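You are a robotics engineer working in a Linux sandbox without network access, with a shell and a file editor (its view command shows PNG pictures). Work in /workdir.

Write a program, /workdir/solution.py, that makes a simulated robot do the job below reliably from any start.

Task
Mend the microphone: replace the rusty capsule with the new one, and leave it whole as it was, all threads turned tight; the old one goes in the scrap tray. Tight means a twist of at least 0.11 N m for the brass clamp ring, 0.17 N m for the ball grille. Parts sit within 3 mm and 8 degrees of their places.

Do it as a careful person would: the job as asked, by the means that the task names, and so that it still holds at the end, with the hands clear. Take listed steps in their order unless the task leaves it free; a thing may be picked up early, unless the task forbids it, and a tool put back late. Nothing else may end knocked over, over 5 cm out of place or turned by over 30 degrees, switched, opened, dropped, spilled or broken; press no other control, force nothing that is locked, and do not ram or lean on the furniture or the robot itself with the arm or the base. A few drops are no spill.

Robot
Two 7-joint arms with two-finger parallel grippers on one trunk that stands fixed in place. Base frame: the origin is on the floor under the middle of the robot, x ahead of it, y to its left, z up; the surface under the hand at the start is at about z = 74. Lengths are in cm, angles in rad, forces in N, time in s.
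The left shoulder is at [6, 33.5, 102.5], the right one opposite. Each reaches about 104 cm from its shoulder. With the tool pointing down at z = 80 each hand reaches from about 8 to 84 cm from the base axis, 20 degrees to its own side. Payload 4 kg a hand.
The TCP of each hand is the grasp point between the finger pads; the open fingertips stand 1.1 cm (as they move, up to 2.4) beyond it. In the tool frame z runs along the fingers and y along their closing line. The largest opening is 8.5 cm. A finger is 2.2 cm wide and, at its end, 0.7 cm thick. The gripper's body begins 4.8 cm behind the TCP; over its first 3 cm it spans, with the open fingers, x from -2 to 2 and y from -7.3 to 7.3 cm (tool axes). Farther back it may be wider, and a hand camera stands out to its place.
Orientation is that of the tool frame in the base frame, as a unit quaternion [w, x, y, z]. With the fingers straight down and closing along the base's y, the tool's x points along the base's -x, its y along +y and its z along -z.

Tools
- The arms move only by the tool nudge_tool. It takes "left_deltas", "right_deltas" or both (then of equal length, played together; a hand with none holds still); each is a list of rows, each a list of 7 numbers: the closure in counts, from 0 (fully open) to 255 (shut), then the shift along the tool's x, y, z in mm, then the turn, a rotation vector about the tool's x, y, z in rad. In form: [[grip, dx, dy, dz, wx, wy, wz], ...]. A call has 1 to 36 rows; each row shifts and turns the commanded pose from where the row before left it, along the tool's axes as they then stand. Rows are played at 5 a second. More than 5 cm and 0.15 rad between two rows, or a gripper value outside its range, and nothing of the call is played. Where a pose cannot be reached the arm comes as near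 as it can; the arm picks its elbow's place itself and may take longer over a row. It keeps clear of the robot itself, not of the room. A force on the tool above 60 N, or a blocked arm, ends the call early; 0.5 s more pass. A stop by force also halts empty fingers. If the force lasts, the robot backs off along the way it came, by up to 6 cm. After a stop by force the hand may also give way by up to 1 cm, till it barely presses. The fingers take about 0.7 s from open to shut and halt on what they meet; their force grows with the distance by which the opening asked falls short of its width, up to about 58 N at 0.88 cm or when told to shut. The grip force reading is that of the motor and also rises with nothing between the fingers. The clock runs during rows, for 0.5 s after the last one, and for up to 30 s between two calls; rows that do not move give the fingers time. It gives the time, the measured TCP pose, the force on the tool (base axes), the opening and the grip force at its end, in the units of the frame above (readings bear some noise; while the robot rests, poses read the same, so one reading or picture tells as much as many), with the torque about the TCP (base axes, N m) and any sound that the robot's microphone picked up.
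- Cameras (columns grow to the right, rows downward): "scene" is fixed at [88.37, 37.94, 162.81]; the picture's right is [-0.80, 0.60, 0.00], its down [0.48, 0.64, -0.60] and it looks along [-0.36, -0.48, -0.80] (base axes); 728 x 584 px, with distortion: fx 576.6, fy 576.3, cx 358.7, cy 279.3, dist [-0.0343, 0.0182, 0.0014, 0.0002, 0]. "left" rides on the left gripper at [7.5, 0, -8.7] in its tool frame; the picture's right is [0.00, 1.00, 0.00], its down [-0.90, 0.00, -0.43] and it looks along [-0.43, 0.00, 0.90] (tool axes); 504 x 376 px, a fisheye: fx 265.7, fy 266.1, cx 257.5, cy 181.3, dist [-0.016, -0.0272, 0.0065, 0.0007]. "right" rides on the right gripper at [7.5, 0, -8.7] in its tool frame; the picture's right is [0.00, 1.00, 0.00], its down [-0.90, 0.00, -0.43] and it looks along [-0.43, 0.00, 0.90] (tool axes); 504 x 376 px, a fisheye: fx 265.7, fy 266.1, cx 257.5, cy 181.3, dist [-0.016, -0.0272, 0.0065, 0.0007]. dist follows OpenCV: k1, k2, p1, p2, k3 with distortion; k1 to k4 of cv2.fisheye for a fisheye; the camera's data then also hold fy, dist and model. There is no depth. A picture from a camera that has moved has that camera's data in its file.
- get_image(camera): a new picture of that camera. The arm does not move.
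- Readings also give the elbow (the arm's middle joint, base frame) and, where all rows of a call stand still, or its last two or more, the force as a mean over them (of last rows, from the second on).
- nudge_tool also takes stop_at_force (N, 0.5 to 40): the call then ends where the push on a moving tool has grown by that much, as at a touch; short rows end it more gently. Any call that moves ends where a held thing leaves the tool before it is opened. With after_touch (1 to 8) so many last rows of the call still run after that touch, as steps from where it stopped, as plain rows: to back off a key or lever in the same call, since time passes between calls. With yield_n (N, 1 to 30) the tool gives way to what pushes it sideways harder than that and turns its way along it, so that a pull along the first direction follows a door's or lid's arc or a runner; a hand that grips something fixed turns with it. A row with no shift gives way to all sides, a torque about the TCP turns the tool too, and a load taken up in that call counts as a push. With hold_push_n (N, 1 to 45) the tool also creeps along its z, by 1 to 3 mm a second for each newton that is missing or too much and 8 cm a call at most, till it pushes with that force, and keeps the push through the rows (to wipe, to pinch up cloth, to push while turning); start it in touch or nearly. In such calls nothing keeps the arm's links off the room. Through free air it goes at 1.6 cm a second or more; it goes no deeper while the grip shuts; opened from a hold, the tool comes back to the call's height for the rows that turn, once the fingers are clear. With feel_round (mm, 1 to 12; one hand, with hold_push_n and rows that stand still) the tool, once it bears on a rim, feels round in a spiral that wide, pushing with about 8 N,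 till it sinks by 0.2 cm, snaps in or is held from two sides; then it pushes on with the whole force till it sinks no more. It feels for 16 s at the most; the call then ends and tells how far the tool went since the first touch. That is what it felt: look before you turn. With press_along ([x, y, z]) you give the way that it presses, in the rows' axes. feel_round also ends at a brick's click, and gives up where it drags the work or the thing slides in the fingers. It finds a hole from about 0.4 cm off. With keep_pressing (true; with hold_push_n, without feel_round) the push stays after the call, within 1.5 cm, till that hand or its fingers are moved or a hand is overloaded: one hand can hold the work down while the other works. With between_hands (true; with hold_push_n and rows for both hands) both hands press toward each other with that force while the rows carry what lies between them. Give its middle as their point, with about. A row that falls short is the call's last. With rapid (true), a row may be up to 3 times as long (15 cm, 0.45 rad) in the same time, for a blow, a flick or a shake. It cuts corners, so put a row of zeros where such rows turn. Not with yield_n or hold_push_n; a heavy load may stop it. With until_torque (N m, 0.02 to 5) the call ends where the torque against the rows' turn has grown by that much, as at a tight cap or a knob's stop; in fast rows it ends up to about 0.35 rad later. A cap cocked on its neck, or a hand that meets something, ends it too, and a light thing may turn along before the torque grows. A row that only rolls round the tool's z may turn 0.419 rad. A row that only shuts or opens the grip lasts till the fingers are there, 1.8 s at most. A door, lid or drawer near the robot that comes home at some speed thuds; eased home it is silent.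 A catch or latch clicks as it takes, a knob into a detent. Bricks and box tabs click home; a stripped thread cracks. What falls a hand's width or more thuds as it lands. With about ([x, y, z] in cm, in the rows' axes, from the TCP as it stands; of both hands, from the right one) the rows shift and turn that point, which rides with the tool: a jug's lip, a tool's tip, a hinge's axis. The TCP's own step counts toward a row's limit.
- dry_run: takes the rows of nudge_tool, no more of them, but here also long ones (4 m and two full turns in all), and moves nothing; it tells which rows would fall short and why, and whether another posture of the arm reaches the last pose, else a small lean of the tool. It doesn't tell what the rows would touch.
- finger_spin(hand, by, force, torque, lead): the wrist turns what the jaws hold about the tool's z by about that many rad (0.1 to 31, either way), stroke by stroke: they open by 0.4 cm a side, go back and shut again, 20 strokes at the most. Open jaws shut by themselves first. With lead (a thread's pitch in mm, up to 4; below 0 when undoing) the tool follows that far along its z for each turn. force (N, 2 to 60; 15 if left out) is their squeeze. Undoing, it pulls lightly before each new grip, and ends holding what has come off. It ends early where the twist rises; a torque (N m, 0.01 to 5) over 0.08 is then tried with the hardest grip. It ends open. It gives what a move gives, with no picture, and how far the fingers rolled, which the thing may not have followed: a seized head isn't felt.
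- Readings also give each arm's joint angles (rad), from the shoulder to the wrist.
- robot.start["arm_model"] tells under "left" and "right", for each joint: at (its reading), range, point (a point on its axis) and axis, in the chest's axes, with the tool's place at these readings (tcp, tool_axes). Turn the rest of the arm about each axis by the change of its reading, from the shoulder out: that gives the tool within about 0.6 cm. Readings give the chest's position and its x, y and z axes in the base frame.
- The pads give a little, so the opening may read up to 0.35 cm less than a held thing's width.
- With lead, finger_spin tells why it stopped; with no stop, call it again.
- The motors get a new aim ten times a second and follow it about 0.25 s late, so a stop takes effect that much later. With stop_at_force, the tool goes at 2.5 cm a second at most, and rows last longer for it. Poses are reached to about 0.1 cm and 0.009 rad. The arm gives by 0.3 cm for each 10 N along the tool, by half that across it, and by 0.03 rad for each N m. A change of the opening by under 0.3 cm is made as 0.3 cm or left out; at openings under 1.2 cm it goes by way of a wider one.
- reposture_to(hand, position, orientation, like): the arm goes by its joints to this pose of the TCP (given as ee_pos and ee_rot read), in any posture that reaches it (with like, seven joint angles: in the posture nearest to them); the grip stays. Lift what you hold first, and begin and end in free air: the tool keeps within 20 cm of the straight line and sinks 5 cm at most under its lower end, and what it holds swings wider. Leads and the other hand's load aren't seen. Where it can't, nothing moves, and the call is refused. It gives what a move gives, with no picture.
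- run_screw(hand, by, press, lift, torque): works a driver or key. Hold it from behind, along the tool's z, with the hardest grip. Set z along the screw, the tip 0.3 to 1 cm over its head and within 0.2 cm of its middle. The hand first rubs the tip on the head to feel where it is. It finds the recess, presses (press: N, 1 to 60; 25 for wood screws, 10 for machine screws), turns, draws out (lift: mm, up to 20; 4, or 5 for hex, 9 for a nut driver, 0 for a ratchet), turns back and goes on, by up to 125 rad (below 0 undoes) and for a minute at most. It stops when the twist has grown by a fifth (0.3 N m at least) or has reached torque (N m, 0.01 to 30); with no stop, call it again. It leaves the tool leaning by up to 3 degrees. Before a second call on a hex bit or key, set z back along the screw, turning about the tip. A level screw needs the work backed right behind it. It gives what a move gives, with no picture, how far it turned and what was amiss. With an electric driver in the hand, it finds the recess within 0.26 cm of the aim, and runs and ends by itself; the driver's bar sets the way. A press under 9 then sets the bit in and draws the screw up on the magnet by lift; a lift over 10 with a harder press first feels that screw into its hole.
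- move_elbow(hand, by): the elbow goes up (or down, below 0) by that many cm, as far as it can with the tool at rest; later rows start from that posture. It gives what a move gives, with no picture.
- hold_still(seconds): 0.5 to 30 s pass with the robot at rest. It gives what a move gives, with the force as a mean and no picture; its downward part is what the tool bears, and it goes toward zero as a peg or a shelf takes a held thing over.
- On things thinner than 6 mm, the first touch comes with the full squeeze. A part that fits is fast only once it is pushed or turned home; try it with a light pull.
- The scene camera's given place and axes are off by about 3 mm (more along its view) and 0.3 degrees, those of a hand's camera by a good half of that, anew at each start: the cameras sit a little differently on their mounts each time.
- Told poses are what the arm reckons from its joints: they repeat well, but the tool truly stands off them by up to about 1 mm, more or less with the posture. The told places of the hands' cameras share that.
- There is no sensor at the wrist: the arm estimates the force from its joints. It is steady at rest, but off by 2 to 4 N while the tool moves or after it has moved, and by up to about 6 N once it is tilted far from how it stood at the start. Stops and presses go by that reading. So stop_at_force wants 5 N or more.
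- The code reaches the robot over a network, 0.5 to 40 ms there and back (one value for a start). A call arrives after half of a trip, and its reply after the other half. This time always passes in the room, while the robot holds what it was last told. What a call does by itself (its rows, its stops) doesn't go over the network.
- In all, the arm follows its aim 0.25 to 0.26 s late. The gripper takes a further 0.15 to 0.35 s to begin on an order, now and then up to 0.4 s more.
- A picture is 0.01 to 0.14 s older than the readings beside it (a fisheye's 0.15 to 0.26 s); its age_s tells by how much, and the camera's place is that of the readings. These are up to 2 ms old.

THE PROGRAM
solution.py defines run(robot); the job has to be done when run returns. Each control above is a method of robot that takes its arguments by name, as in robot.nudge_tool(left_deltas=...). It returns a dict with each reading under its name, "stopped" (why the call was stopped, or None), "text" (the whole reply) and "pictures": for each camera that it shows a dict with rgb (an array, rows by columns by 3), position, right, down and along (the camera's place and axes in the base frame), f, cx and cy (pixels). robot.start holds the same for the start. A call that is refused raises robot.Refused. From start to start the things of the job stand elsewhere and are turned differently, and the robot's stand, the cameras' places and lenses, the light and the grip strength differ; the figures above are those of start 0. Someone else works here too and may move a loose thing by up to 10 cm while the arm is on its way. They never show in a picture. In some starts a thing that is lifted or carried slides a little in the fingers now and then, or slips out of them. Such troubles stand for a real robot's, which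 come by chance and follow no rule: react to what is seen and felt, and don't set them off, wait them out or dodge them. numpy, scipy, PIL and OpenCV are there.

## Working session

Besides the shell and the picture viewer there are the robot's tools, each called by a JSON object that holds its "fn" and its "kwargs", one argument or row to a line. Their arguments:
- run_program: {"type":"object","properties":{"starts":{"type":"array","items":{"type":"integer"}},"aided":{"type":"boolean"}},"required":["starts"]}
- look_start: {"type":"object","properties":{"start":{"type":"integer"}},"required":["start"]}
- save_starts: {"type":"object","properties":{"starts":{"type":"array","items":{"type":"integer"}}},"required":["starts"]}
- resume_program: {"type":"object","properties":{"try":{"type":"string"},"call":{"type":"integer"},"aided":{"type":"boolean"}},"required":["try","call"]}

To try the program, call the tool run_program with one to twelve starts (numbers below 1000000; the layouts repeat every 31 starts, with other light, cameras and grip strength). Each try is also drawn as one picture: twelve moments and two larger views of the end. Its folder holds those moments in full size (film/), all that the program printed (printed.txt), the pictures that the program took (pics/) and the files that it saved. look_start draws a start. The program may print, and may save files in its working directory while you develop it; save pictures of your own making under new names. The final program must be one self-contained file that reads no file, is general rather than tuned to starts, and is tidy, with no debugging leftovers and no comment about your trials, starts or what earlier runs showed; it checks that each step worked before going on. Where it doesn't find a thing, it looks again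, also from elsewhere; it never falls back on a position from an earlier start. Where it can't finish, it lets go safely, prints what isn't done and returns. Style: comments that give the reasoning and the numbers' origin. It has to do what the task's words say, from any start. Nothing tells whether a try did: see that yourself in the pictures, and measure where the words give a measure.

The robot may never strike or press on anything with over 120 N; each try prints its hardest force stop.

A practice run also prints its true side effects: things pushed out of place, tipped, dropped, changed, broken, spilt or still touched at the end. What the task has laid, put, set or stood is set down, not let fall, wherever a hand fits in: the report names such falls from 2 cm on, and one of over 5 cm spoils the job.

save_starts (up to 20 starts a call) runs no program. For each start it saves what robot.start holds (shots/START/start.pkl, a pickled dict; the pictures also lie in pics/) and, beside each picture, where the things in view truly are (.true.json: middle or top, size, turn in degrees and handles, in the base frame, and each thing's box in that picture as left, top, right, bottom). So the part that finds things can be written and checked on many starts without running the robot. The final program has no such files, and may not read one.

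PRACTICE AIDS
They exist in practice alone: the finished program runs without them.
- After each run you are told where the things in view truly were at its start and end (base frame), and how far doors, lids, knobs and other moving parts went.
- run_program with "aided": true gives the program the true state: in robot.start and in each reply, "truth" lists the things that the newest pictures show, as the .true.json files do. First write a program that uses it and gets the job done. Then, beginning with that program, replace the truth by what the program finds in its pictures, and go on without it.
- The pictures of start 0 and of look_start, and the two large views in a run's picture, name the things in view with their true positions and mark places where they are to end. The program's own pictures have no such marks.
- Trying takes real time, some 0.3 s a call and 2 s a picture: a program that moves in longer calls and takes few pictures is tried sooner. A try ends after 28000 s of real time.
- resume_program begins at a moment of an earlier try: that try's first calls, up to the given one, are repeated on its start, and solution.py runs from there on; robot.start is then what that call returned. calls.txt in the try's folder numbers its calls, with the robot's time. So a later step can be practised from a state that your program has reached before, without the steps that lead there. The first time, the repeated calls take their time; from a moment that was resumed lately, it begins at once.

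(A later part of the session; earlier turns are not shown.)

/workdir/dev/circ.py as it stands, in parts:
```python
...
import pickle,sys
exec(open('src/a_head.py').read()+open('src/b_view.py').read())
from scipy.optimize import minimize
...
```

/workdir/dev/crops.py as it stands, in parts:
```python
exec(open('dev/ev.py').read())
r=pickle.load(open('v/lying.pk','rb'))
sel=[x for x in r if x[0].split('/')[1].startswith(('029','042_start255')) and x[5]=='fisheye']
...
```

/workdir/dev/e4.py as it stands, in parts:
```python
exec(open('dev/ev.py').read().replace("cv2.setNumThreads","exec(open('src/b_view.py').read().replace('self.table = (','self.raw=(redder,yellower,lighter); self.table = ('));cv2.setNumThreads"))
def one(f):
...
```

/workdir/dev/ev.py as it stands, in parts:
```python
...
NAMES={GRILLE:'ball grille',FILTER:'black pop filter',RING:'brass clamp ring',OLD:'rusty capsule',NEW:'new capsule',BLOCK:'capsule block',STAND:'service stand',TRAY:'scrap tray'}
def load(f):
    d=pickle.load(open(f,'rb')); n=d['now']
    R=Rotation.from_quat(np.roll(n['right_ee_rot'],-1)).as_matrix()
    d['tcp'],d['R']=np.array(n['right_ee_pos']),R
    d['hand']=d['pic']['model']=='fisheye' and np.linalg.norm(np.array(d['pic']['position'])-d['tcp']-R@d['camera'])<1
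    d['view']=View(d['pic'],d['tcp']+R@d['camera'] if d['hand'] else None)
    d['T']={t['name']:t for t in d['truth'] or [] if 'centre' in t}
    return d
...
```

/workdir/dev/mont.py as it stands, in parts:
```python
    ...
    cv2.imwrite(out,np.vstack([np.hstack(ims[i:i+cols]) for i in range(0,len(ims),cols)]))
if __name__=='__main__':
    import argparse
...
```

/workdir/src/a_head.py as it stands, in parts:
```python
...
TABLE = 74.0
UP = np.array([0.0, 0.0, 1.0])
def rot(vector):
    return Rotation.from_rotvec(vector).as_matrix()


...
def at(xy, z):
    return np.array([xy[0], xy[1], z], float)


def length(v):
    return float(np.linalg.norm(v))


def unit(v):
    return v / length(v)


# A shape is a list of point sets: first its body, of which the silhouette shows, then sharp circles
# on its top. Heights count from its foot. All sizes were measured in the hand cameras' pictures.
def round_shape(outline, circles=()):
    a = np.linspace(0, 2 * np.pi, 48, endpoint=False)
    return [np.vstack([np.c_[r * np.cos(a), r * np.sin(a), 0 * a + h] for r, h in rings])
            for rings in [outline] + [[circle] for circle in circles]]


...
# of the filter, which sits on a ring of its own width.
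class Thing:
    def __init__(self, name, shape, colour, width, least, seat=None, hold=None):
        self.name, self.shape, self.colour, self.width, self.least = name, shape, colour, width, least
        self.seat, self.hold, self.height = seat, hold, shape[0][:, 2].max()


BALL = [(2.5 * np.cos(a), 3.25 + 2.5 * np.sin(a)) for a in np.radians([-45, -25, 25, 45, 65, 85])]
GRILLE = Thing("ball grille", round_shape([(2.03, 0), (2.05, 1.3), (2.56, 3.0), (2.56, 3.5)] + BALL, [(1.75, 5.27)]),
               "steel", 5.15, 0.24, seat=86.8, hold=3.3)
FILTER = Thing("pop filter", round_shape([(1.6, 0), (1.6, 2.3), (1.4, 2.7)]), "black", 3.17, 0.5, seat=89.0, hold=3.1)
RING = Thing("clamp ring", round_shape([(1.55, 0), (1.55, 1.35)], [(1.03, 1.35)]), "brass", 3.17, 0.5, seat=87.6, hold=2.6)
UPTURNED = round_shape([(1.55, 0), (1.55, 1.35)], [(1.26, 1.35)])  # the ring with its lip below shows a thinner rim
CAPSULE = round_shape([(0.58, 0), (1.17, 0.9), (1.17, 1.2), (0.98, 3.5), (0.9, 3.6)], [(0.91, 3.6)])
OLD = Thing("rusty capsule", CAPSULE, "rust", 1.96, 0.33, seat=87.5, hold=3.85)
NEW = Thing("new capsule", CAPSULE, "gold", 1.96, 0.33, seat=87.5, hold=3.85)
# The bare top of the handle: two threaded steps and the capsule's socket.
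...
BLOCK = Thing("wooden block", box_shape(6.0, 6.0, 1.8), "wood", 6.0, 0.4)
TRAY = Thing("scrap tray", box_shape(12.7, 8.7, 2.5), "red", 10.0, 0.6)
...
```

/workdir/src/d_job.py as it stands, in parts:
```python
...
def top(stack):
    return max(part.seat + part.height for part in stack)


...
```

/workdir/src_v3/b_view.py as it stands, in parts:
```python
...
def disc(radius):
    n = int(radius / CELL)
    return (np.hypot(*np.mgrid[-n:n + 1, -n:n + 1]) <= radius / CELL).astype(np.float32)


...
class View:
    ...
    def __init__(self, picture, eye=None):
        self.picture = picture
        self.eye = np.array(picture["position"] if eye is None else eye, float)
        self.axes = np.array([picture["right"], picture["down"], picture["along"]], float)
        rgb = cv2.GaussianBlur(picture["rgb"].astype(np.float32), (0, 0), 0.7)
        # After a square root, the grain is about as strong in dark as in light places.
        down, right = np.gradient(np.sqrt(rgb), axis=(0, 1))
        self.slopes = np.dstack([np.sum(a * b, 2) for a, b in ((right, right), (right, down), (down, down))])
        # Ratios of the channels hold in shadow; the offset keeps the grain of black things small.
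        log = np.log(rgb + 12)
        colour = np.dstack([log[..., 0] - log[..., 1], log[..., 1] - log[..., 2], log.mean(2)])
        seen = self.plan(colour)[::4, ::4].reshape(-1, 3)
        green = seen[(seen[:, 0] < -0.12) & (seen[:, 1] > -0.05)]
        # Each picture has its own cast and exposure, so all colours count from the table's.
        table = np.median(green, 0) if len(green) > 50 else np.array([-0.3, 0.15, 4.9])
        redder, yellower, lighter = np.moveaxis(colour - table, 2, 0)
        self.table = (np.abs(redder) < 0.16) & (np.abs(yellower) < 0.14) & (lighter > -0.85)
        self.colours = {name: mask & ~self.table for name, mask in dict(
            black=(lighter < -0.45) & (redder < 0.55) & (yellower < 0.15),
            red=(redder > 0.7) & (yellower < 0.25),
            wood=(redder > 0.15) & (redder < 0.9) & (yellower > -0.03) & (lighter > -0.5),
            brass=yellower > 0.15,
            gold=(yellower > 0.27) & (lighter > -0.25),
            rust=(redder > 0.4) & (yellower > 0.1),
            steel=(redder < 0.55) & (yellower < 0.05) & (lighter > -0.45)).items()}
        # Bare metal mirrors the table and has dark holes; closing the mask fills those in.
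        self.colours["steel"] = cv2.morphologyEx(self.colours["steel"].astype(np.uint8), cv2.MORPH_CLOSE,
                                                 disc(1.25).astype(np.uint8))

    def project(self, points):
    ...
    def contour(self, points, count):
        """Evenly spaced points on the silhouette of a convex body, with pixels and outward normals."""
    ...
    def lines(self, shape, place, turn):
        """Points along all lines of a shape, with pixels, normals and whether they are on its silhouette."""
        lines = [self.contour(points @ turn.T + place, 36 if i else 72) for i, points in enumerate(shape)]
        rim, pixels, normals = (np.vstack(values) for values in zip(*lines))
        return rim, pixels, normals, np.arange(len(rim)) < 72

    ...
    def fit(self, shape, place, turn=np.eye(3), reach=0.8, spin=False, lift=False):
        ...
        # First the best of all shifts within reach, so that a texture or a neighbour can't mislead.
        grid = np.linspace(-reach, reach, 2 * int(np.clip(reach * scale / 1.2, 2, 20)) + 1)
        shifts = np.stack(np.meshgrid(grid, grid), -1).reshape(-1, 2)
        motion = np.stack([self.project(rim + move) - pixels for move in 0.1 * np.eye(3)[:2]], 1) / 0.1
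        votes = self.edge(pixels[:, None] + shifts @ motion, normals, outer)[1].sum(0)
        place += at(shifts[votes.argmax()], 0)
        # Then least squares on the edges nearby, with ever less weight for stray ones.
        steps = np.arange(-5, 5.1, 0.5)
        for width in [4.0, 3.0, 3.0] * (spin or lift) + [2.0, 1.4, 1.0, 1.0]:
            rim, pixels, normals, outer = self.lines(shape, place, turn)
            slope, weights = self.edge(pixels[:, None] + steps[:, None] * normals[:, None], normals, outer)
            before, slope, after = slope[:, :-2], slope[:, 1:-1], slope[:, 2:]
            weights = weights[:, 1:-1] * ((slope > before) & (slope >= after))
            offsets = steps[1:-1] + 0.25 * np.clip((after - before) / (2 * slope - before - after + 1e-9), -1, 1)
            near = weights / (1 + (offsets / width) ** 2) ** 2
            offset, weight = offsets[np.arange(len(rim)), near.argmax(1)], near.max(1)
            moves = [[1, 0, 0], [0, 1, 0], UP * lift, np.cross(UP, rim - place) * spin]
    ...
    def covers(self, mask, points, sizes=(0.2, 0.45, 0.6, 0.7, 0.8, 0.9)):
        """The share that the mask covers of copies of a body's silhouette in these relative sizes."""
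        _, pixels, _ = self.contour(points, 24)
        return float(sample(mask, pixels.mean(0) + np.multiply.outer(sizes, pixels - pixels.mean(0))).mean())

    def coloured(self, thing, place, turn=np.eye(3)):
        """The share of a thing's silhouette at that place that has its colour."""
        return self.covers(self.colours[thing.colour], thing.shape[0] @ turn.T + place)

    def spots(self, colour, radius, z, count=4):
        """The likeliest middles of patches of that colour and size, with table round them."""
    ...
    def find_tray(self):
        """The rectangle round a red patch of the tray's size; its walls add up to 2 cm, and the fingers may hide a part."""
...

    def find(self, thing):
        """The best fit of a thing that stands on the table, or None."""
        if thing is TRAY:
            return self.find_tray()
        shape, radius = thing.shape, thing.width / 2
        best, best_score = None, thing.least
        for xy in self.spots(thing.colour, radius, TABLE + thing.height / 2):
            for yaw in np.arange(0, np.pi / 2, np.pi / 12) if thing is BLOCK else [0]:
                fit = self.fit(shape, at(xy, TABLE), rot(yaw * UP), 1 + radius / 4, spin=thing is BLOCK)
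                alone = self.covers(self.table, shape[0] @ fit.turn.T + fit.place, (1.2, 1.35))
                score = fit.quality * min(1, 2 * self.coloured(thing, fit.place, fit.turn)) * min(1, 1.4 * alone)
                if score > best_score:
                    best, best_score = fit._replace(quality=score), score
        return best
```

View /workdir/v/a.png

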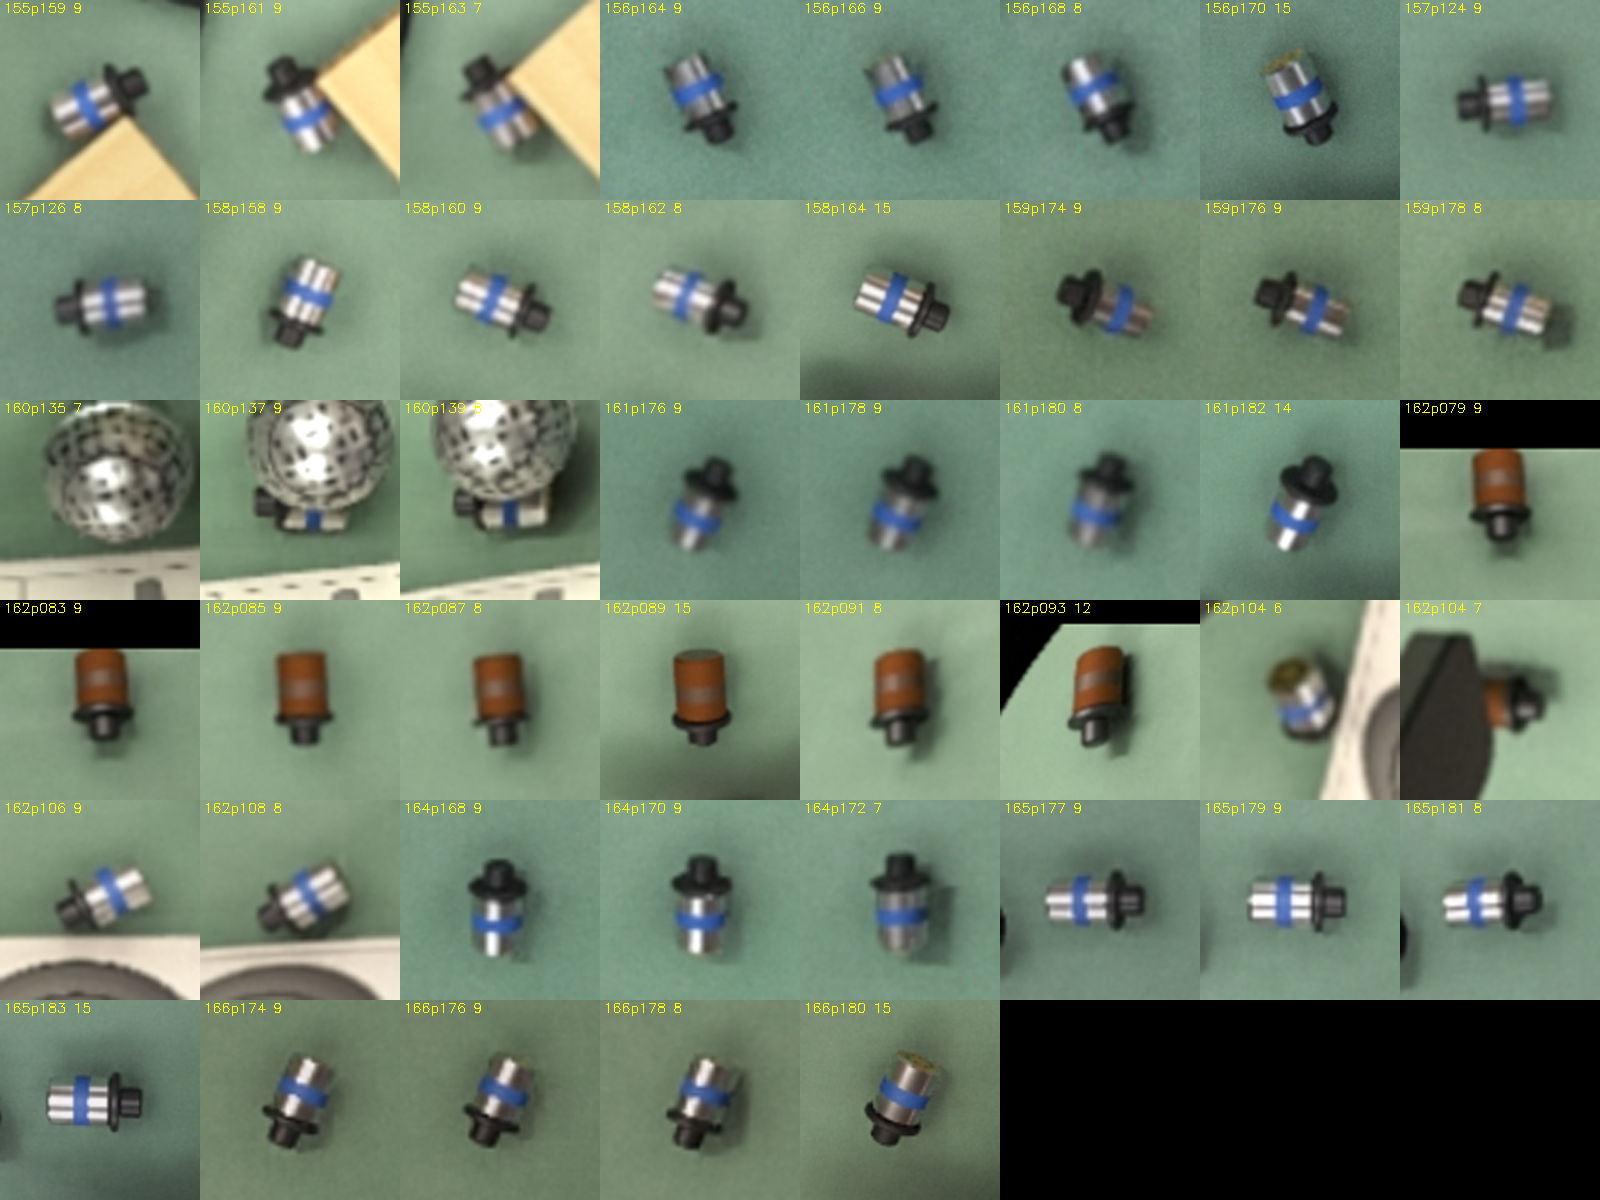

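```bash
cd /workdir; rm -rf src_v4; cp -r src src_v4; python3 - <<'EOF'
import re
p='src/a_head.py'; s=open(p).read()
s=s.replace('''# A shape is a list of point sets: first its body, of which the silhouette shows, then sharp circles
# on its top. Heights count from its foot. All sizes were measured in the hand cameras' pictures.''','''# A shape is a list of point sets: first its body, of which the silhouette shows, then sharp circles
# on its top or under its foot. Heights count from its foot. All sizes were measured in the hand cameras' pictures.''')
s=s.replace('''class Thing:
    def __init__(self, name, shape, colour, width, least, seat=None, hold=None):
        self.name, self.shape, self.colour, self.width, self.least = name, shape, colour, width, least
        self.seat, self.hold, self.height = seat, hold, shape[0][:, 2].max()
''','''class Thing:
    def __init__(self, name, shape, colour, width, least, seat=None, hold=None, tilts=()):
        self.name, self.shape, self.colour, self.width, self.least = name, shape, colour, width, least
        self.seat, self.hold, self.height = seat, hold, shape[0][:, 2].max()
        self.tilts = np.radians(tilts)  # at which it can come to rest after a fall
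''')
s=s.replace('''[(1.75, 5.27)]),
               "steel", 5.15, 0.24, seat=86.8, hold=3.3)''','''[(1.75, 5.27), (2.03, 0)]),
               "steel", 5.15, 0.24, seat=86.8, hold=3.3, tilts=(80, 105, 130, 155, 180))''')
s=s.replace('''"black", 3.17, 0.5, seat=89.0, hold=3.1)''','''"black", 3.17, 0.5, seat=89.0, hold=3.1, tilts=(90, 180))''')
s=s.replace('''[(1.03, 1.35)]), "brass", 3.17, 0.5, seat=87.6, hold=2.6)
UPTURNED = round_shape([(1.55, 0), (1.55, 1.35)], [(1.26, 1.35)])  # the ring with its lip below shows a thinner rim
''','''[(1.03, 1.35), (1.26, 0)]), "brass", 3.17, 0.5, seat=87.6, hold=2.6, tilts=(180,))
''')
s=s.replace('"rust", 1.96, 0.33, seat=87.5, hold=3.85)','"rust", 1.96, 0.33, seat=87.5, hold=3.85, tilts=(95,))')
s=s.replace('"gold", 1.96, 0.33, seat=87.5, hold=3.85)','"blue", 1.96, 0.33, seat=87.5, hold=3.85, tilts=(95,))')
open(p,'w').write(s)

p='src/b_view.py'; s=open(p).read()
s=s.replace('''            gold=(yellower > 0.27) & (lighter > -0.25),
''','''            gold=(yellower > 0.27) & (lighter > -0.25),
            blue=yellower < -0.36,
''')
s=s.replace('''        # Bare metal mirrors the table and has dark holes; closing the mask fills those in.
        self.colours["steel"] = cv2.morphologyEx(self.colours["steel"].astype(np.uint8), cv2.MORPH_CLOSE,
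                                                 disc(1.25).astype(np.uint8))
''','''        # Bare metal mirrors the table and has dark holes, and the new capsule's blue band is narrow.
        for name, fill in (("steel", cv2.MORPH_CLOSE), ("blue", cv2.MORPH_DILATE)):
            self.colours[name] = cv2.morphologyEx(self.colours[name].astype(np.uint8), fill, disc(1.25).astype(np.uint8))
''')
s=s.replace('''        """Points along all lines of a shape, with pixels, normals and whether they are on its silhouette."""
        lines = [self.contour(points @ turn.T + place, 36 if i else 72) for i, points in enumerate(shape)]
''','''        """Points along the lines of a shape that show, with pixels, normals and whether they are on its silhouette."""
        top_shows = (self.eye - place) @ turn[:, 2] > 0
        lines = [self.contour(points @ turn.T + place, 36 if i else 72) for i, points in enumerate(shape)
                 if i == 0 or points[:, 2].any() == top_shows]
''')
old=s[s.index('    def find(self, thing):'):]
new='''    def rest(self, thing, xy, fallen, reach=0.8):
        """The best fit of a thing on the table with its middle near xy; one that has fallen may rest in any way."""
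        turns = [rot(yaw * UP) for yaw in (np.arange(6) * np.pi / 12 if thing is BLOCK else [0])]
        turns += [rot(yaw * UP) @ rot([0, tilt, 0]) for tilt in thing.tilts if fallen
                  for yaw in np.arange(12 if tilt < 3 else 1) * np.pi / 6]
        fits = []
        for turn in turns:
            body = thing.shape[0] @ turn.T
            place = at(xy - thing.height / 2 * turn[:2, 2], TABLE - body[:, 2].min())
            fits.append(self.fit(thing.shape, place, turn, reach, spin=thing is BLOCK or abs(turn[2, 2]) < 0.99))
        return max(fits, key=lambda fit: fit.quality)

    def find(self, thing, fallen=False):
        """The best fit of a thing on the table, or None."""
        if thing is TRAY:
            return self.find_tray()
        radius = thing.width / 2
        best, best_score = None, thing.least
        for xy in self.spots(thing.colour, radius, TABLE + thing.height / 2):
            fit = self.rest(thing, xy, fallen, 1 + radius / 4)
            alone = self.covers(self.table, thing.shape[0] @ fit.turn.T + fit.place, (1.2, 1.35))
            score = fit.quality * min(1, 2 * self.coloured(thing, fit.place, fit.turn)) * min(1, 1.4 * alone)
            if score > best_score:
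                best, best_score = fit._replace(quality=score), score
        return best

'''
s=s.replace(old,new); open(p,'w').write(s)
EOF
cat > dev/lie.py <<'EOF'
exec(open('dev/ev.py').read())
BY={v:k for k,v in NAMES.items()}
def draw(d,thing,fit,c,label,size=200):
    v=d['view']; p=v.project(np.array(c,float)); s=d['pic']['f']/length(np.array(c)-v.eye); h=int(max(3.2,thing.width*.95)*s)
    im=cv2.copyMakeBorder(d['pic']['rgb'][:,:,::-1],h,h,h,h,0)[int(p[1]):int(p[1])+2*h,int(p[0]):int(p[0])+2*h]
    if im.shape[:2]!=(2*h,2*h): return None
    im=cv2.resize(im,(size,size),interpolation=cv2.INTER_CUBIC)
    if fit:
        for q in v.lines(thing.shape,fit.place,fit.turn)[1]: cv2.circle(im,tuple(((q-p.astype(int)+h+.5)*size/2/h).astype(int).tolist()),1,(255,0,255),-1)
    for i,l in enumerate(label): cv2.putText(im,l,(3,12+14*i),0,.42,(0,255,255),1)
    return im
def sheet(ims,out='v/a.png',cols=8):
    ims=[i for i in ims if i is not None]
    while len(ims)%cols: ims.append(0*ims[0])
    cv2.imwrite(out,np.vstack([np.hstack(ims[i:i+cols]) for i in range(0,len(ims),cols)]))
def one(x):
    d=load(x[0]); th=BY[x[1]]; t=time.process_time(); fit=d['view'].find(th,True); t=time.process_time()-t
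    lab=[x[0].split('/')[1][-3:]+x[0][-8:-4]+f' t{x[4]}']
    if fit:
        c=fit.place+fit.turn[:,2]*th.height/2
        lab+=[f"q{fit.quality:.2f} t{np.degrees(np.arccos(np.clip(fit.turn[2,2],-1,1))):.0f} a{np.degrees(np.arctan2(fit.turn[1,2],fit.turn[0,2])):.0f} e{length(c[:2]-x[2][:2]):.1f} {t:.0f}s"]
    return draw(d,th,fit,x[2],lab)
if __name__=='__main__':
    r=pickle.load(open('v/lying.pk','rb'))
    sel=[x for x in r if x[0].split('/')[1].startswith(tuple(sys.argv[2:])) and sys.argv[1] in x[1]]
    import multiprocessing as mp
    with mp.Pool(2) as p: sheet(p.map(one,sel))
EOF
time python3 dev/lie.py capsule 029 042_start255
```

```text
multiprocessing.pool.RemoteTraceback: 
"""
Traceback (most recent call last):
  File "/workdir/dev/lie.py", line 17, in one
    d=load(x[0]); th=BY[x[1]]; t=time.process_time(); fit=d['view'].find(th,True); t=time.process_time()-t
                                                          ~~~~~~~~~~~~~~^^^^^^^^^
  File "<string>", line 282, in find
  File "<string>", line 272, in rest
  File "<string>", line 217, in fit
TypeError: can't multiply sequence by non-int of type 'numpy.bool'
"""

The above exception was the direct cause of the following exception:

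Traceback (most recent call last):
  File "/workdir/dev/lie.py", line 27, in <module>
    with mp.Pool(2) as p: sheet(p.map(one,sel))
                                ~~~~~^^^^^^^^^
TypeError: can't multiply sequence by non-int of type 'numpy.bool'

real	0m0.705s
user	0m0.946s
sys	0m0.126s
```

View /workdir/v/a.png

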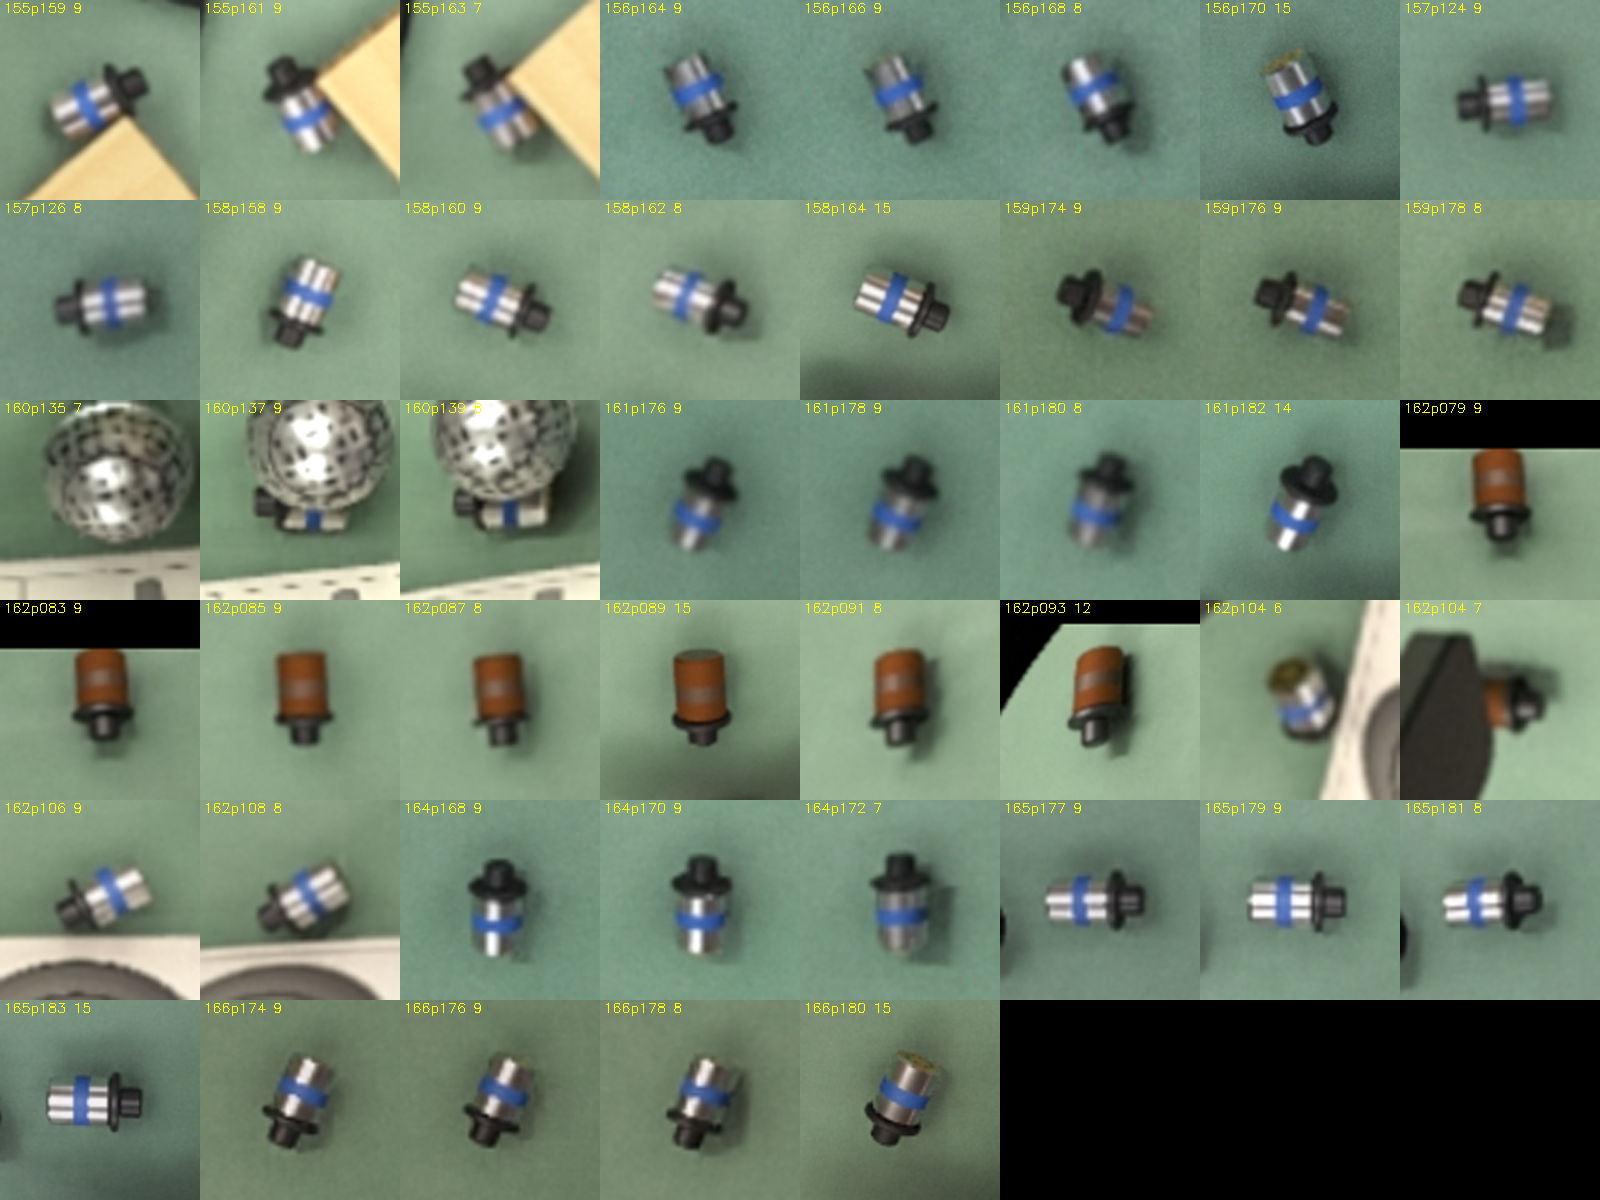

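```bash
cd /workdir; sed -i 's/for width in \[4.0, 3.0, 3.0\] \* (spin or lift) + \[2.0, 1.4, 1.0, 1.0\]:/for width in ([4.0, 3.0, 3.0] if spin or lift else []) + [2.0, 1.4, 1.0, 1.0]:/' src/b_view.py; time python3 dev/lie.py capsule 029 042_start255
```

```text
real	0m5.295s
user	0m9.497s
sys	0m0.292s
```

View /workdir/v/a.png

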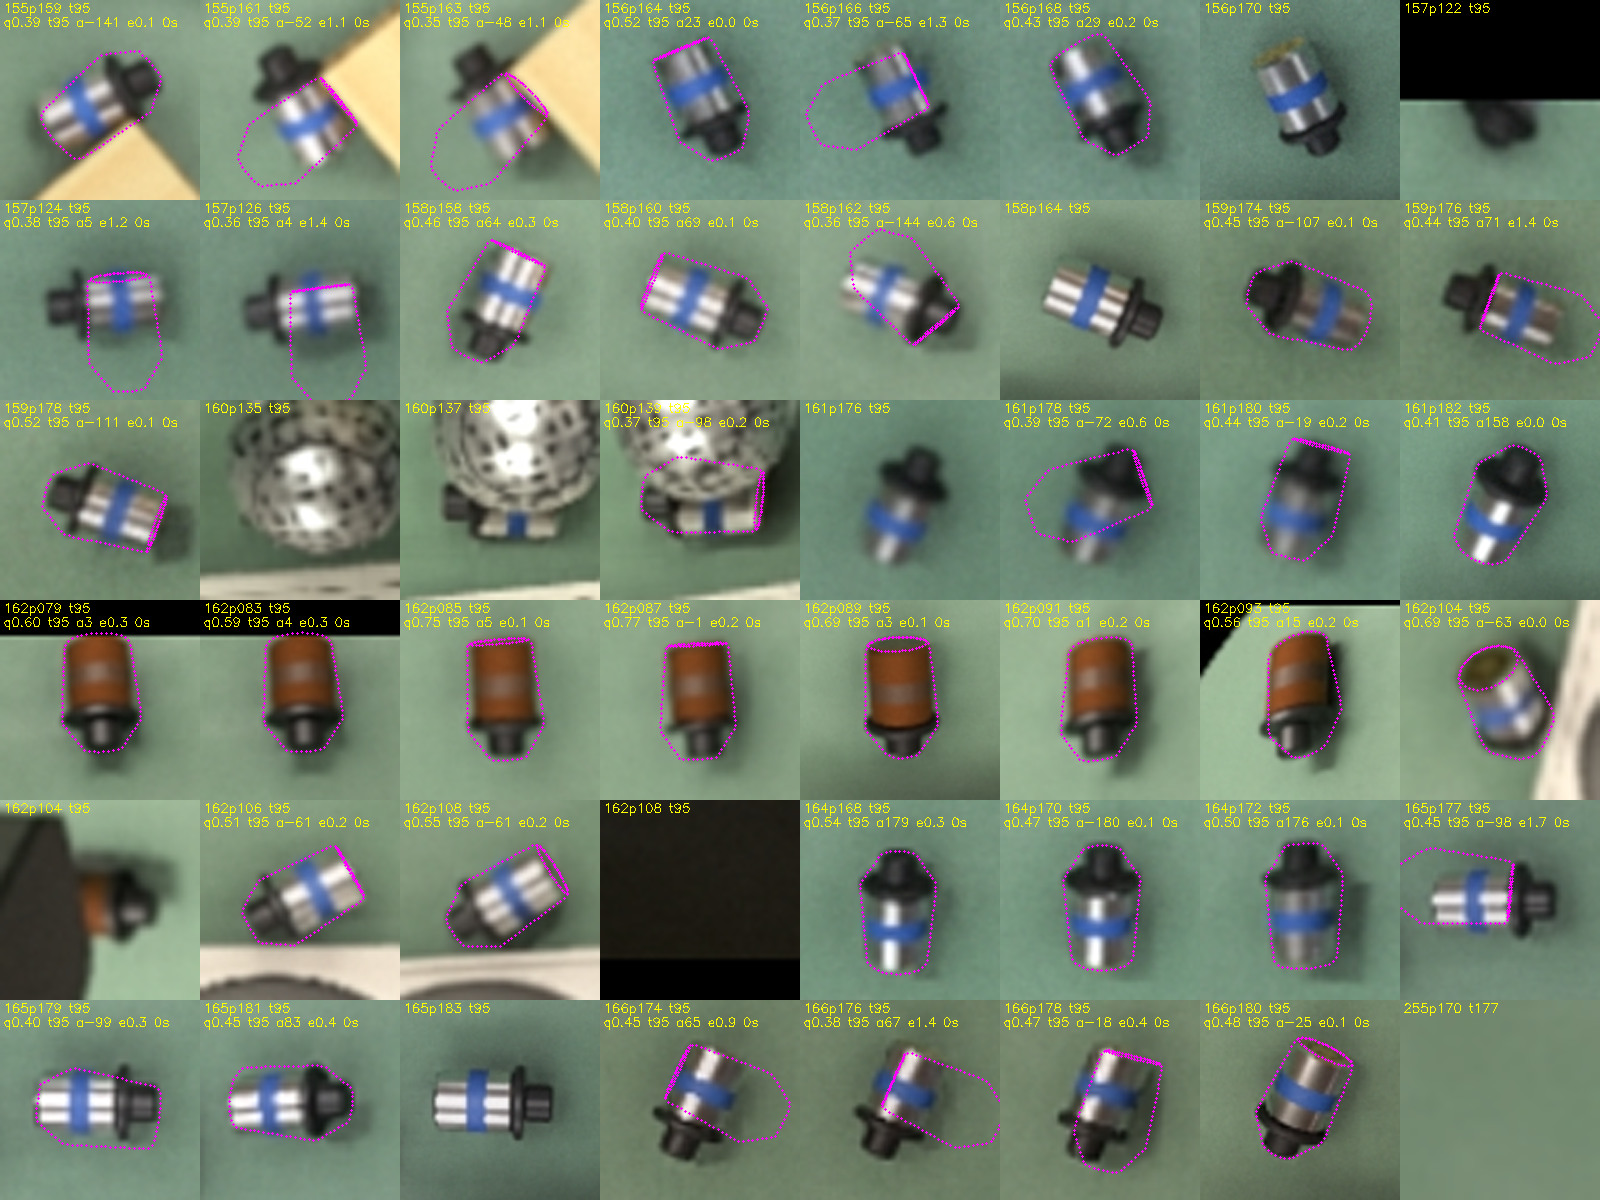

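```bash
cd /workdir; time python3 dev/lie.py grille 042; cp v/a.png v/g.png
```

```text
real	0m25.165s
user	0m45.872s
sys	0m0.287s
```

View /workdir/v/g.png

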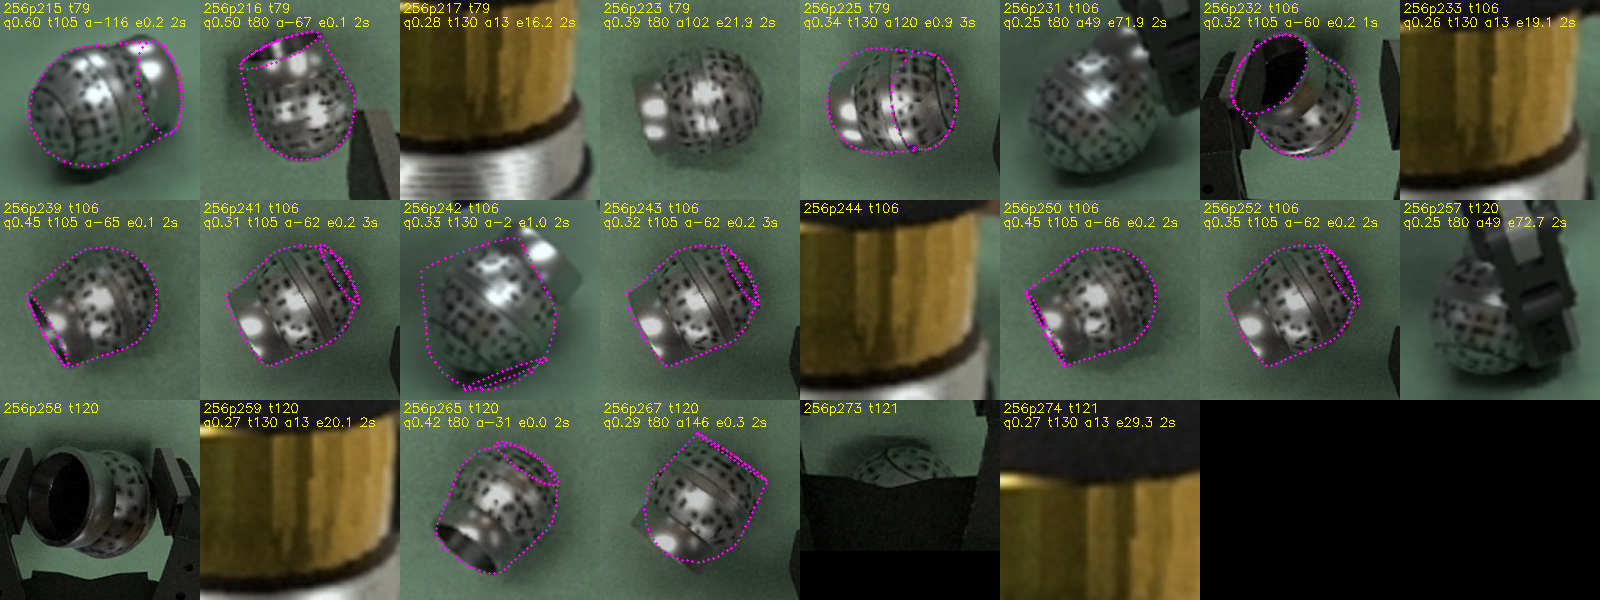

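```bash
cd /workdir; python3 - <<'EOF'
p='src/b_view.py'; s=open(p).read()
s=s.replace('''        top_shows = (self.eye - place) @ turn[:, 2] > 0
        lines = [self.contour(points @ turn.T + place, 36 if i else 72) for i, points in enumerate(shape)
                 if i == 0 or points[:, 2].any() == top_shows]
''','''        facing = unit(self.eye - place) @ turn[:, 2]  # a circle seen nearly edge-on would match any straight line
        lines = [self.contour(points @ turn.T + place, 36 if i else 72) for i, points in enumerate(shape)
                 if i == 0 or (facing if points[:, 2].any() else -facing) > 0.4]
''')
s=s.replace('''        return max(fits, key=lambda fit: fit.quality)
''','''        return max(fits, key=lambda fit: self.score(thing, fit))

    def score(self, thing, fit):
        body = thing.shape[0] @ fit.turn.T + fit.place
        filled = 1 - self.covers(self.table, body)
        alone = self.covers(self.table, body, (1.2, 1.35))
        foot = self.covers(self.colours["black"], body[thing.shape[0][:, 2] < 1]) if thing.shape is CAPSULE else 1
        return fit.quality * filled ** 2 * alone * (0.3 + foot)
''')
open(p,'w').write(s)
EOF
python3 dev/lie.py capsule 029 042_start255; cp v/a.png v/c.png;  python3 dev/lie.py grille 042; python3 -c "
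import cv2,numpy as np
cv2.imwrite('v/a.png',np.vstack([cv2.imread('v/c.png'),cv2.imread('v/a.png')]))"
```

```text
(no output)
```

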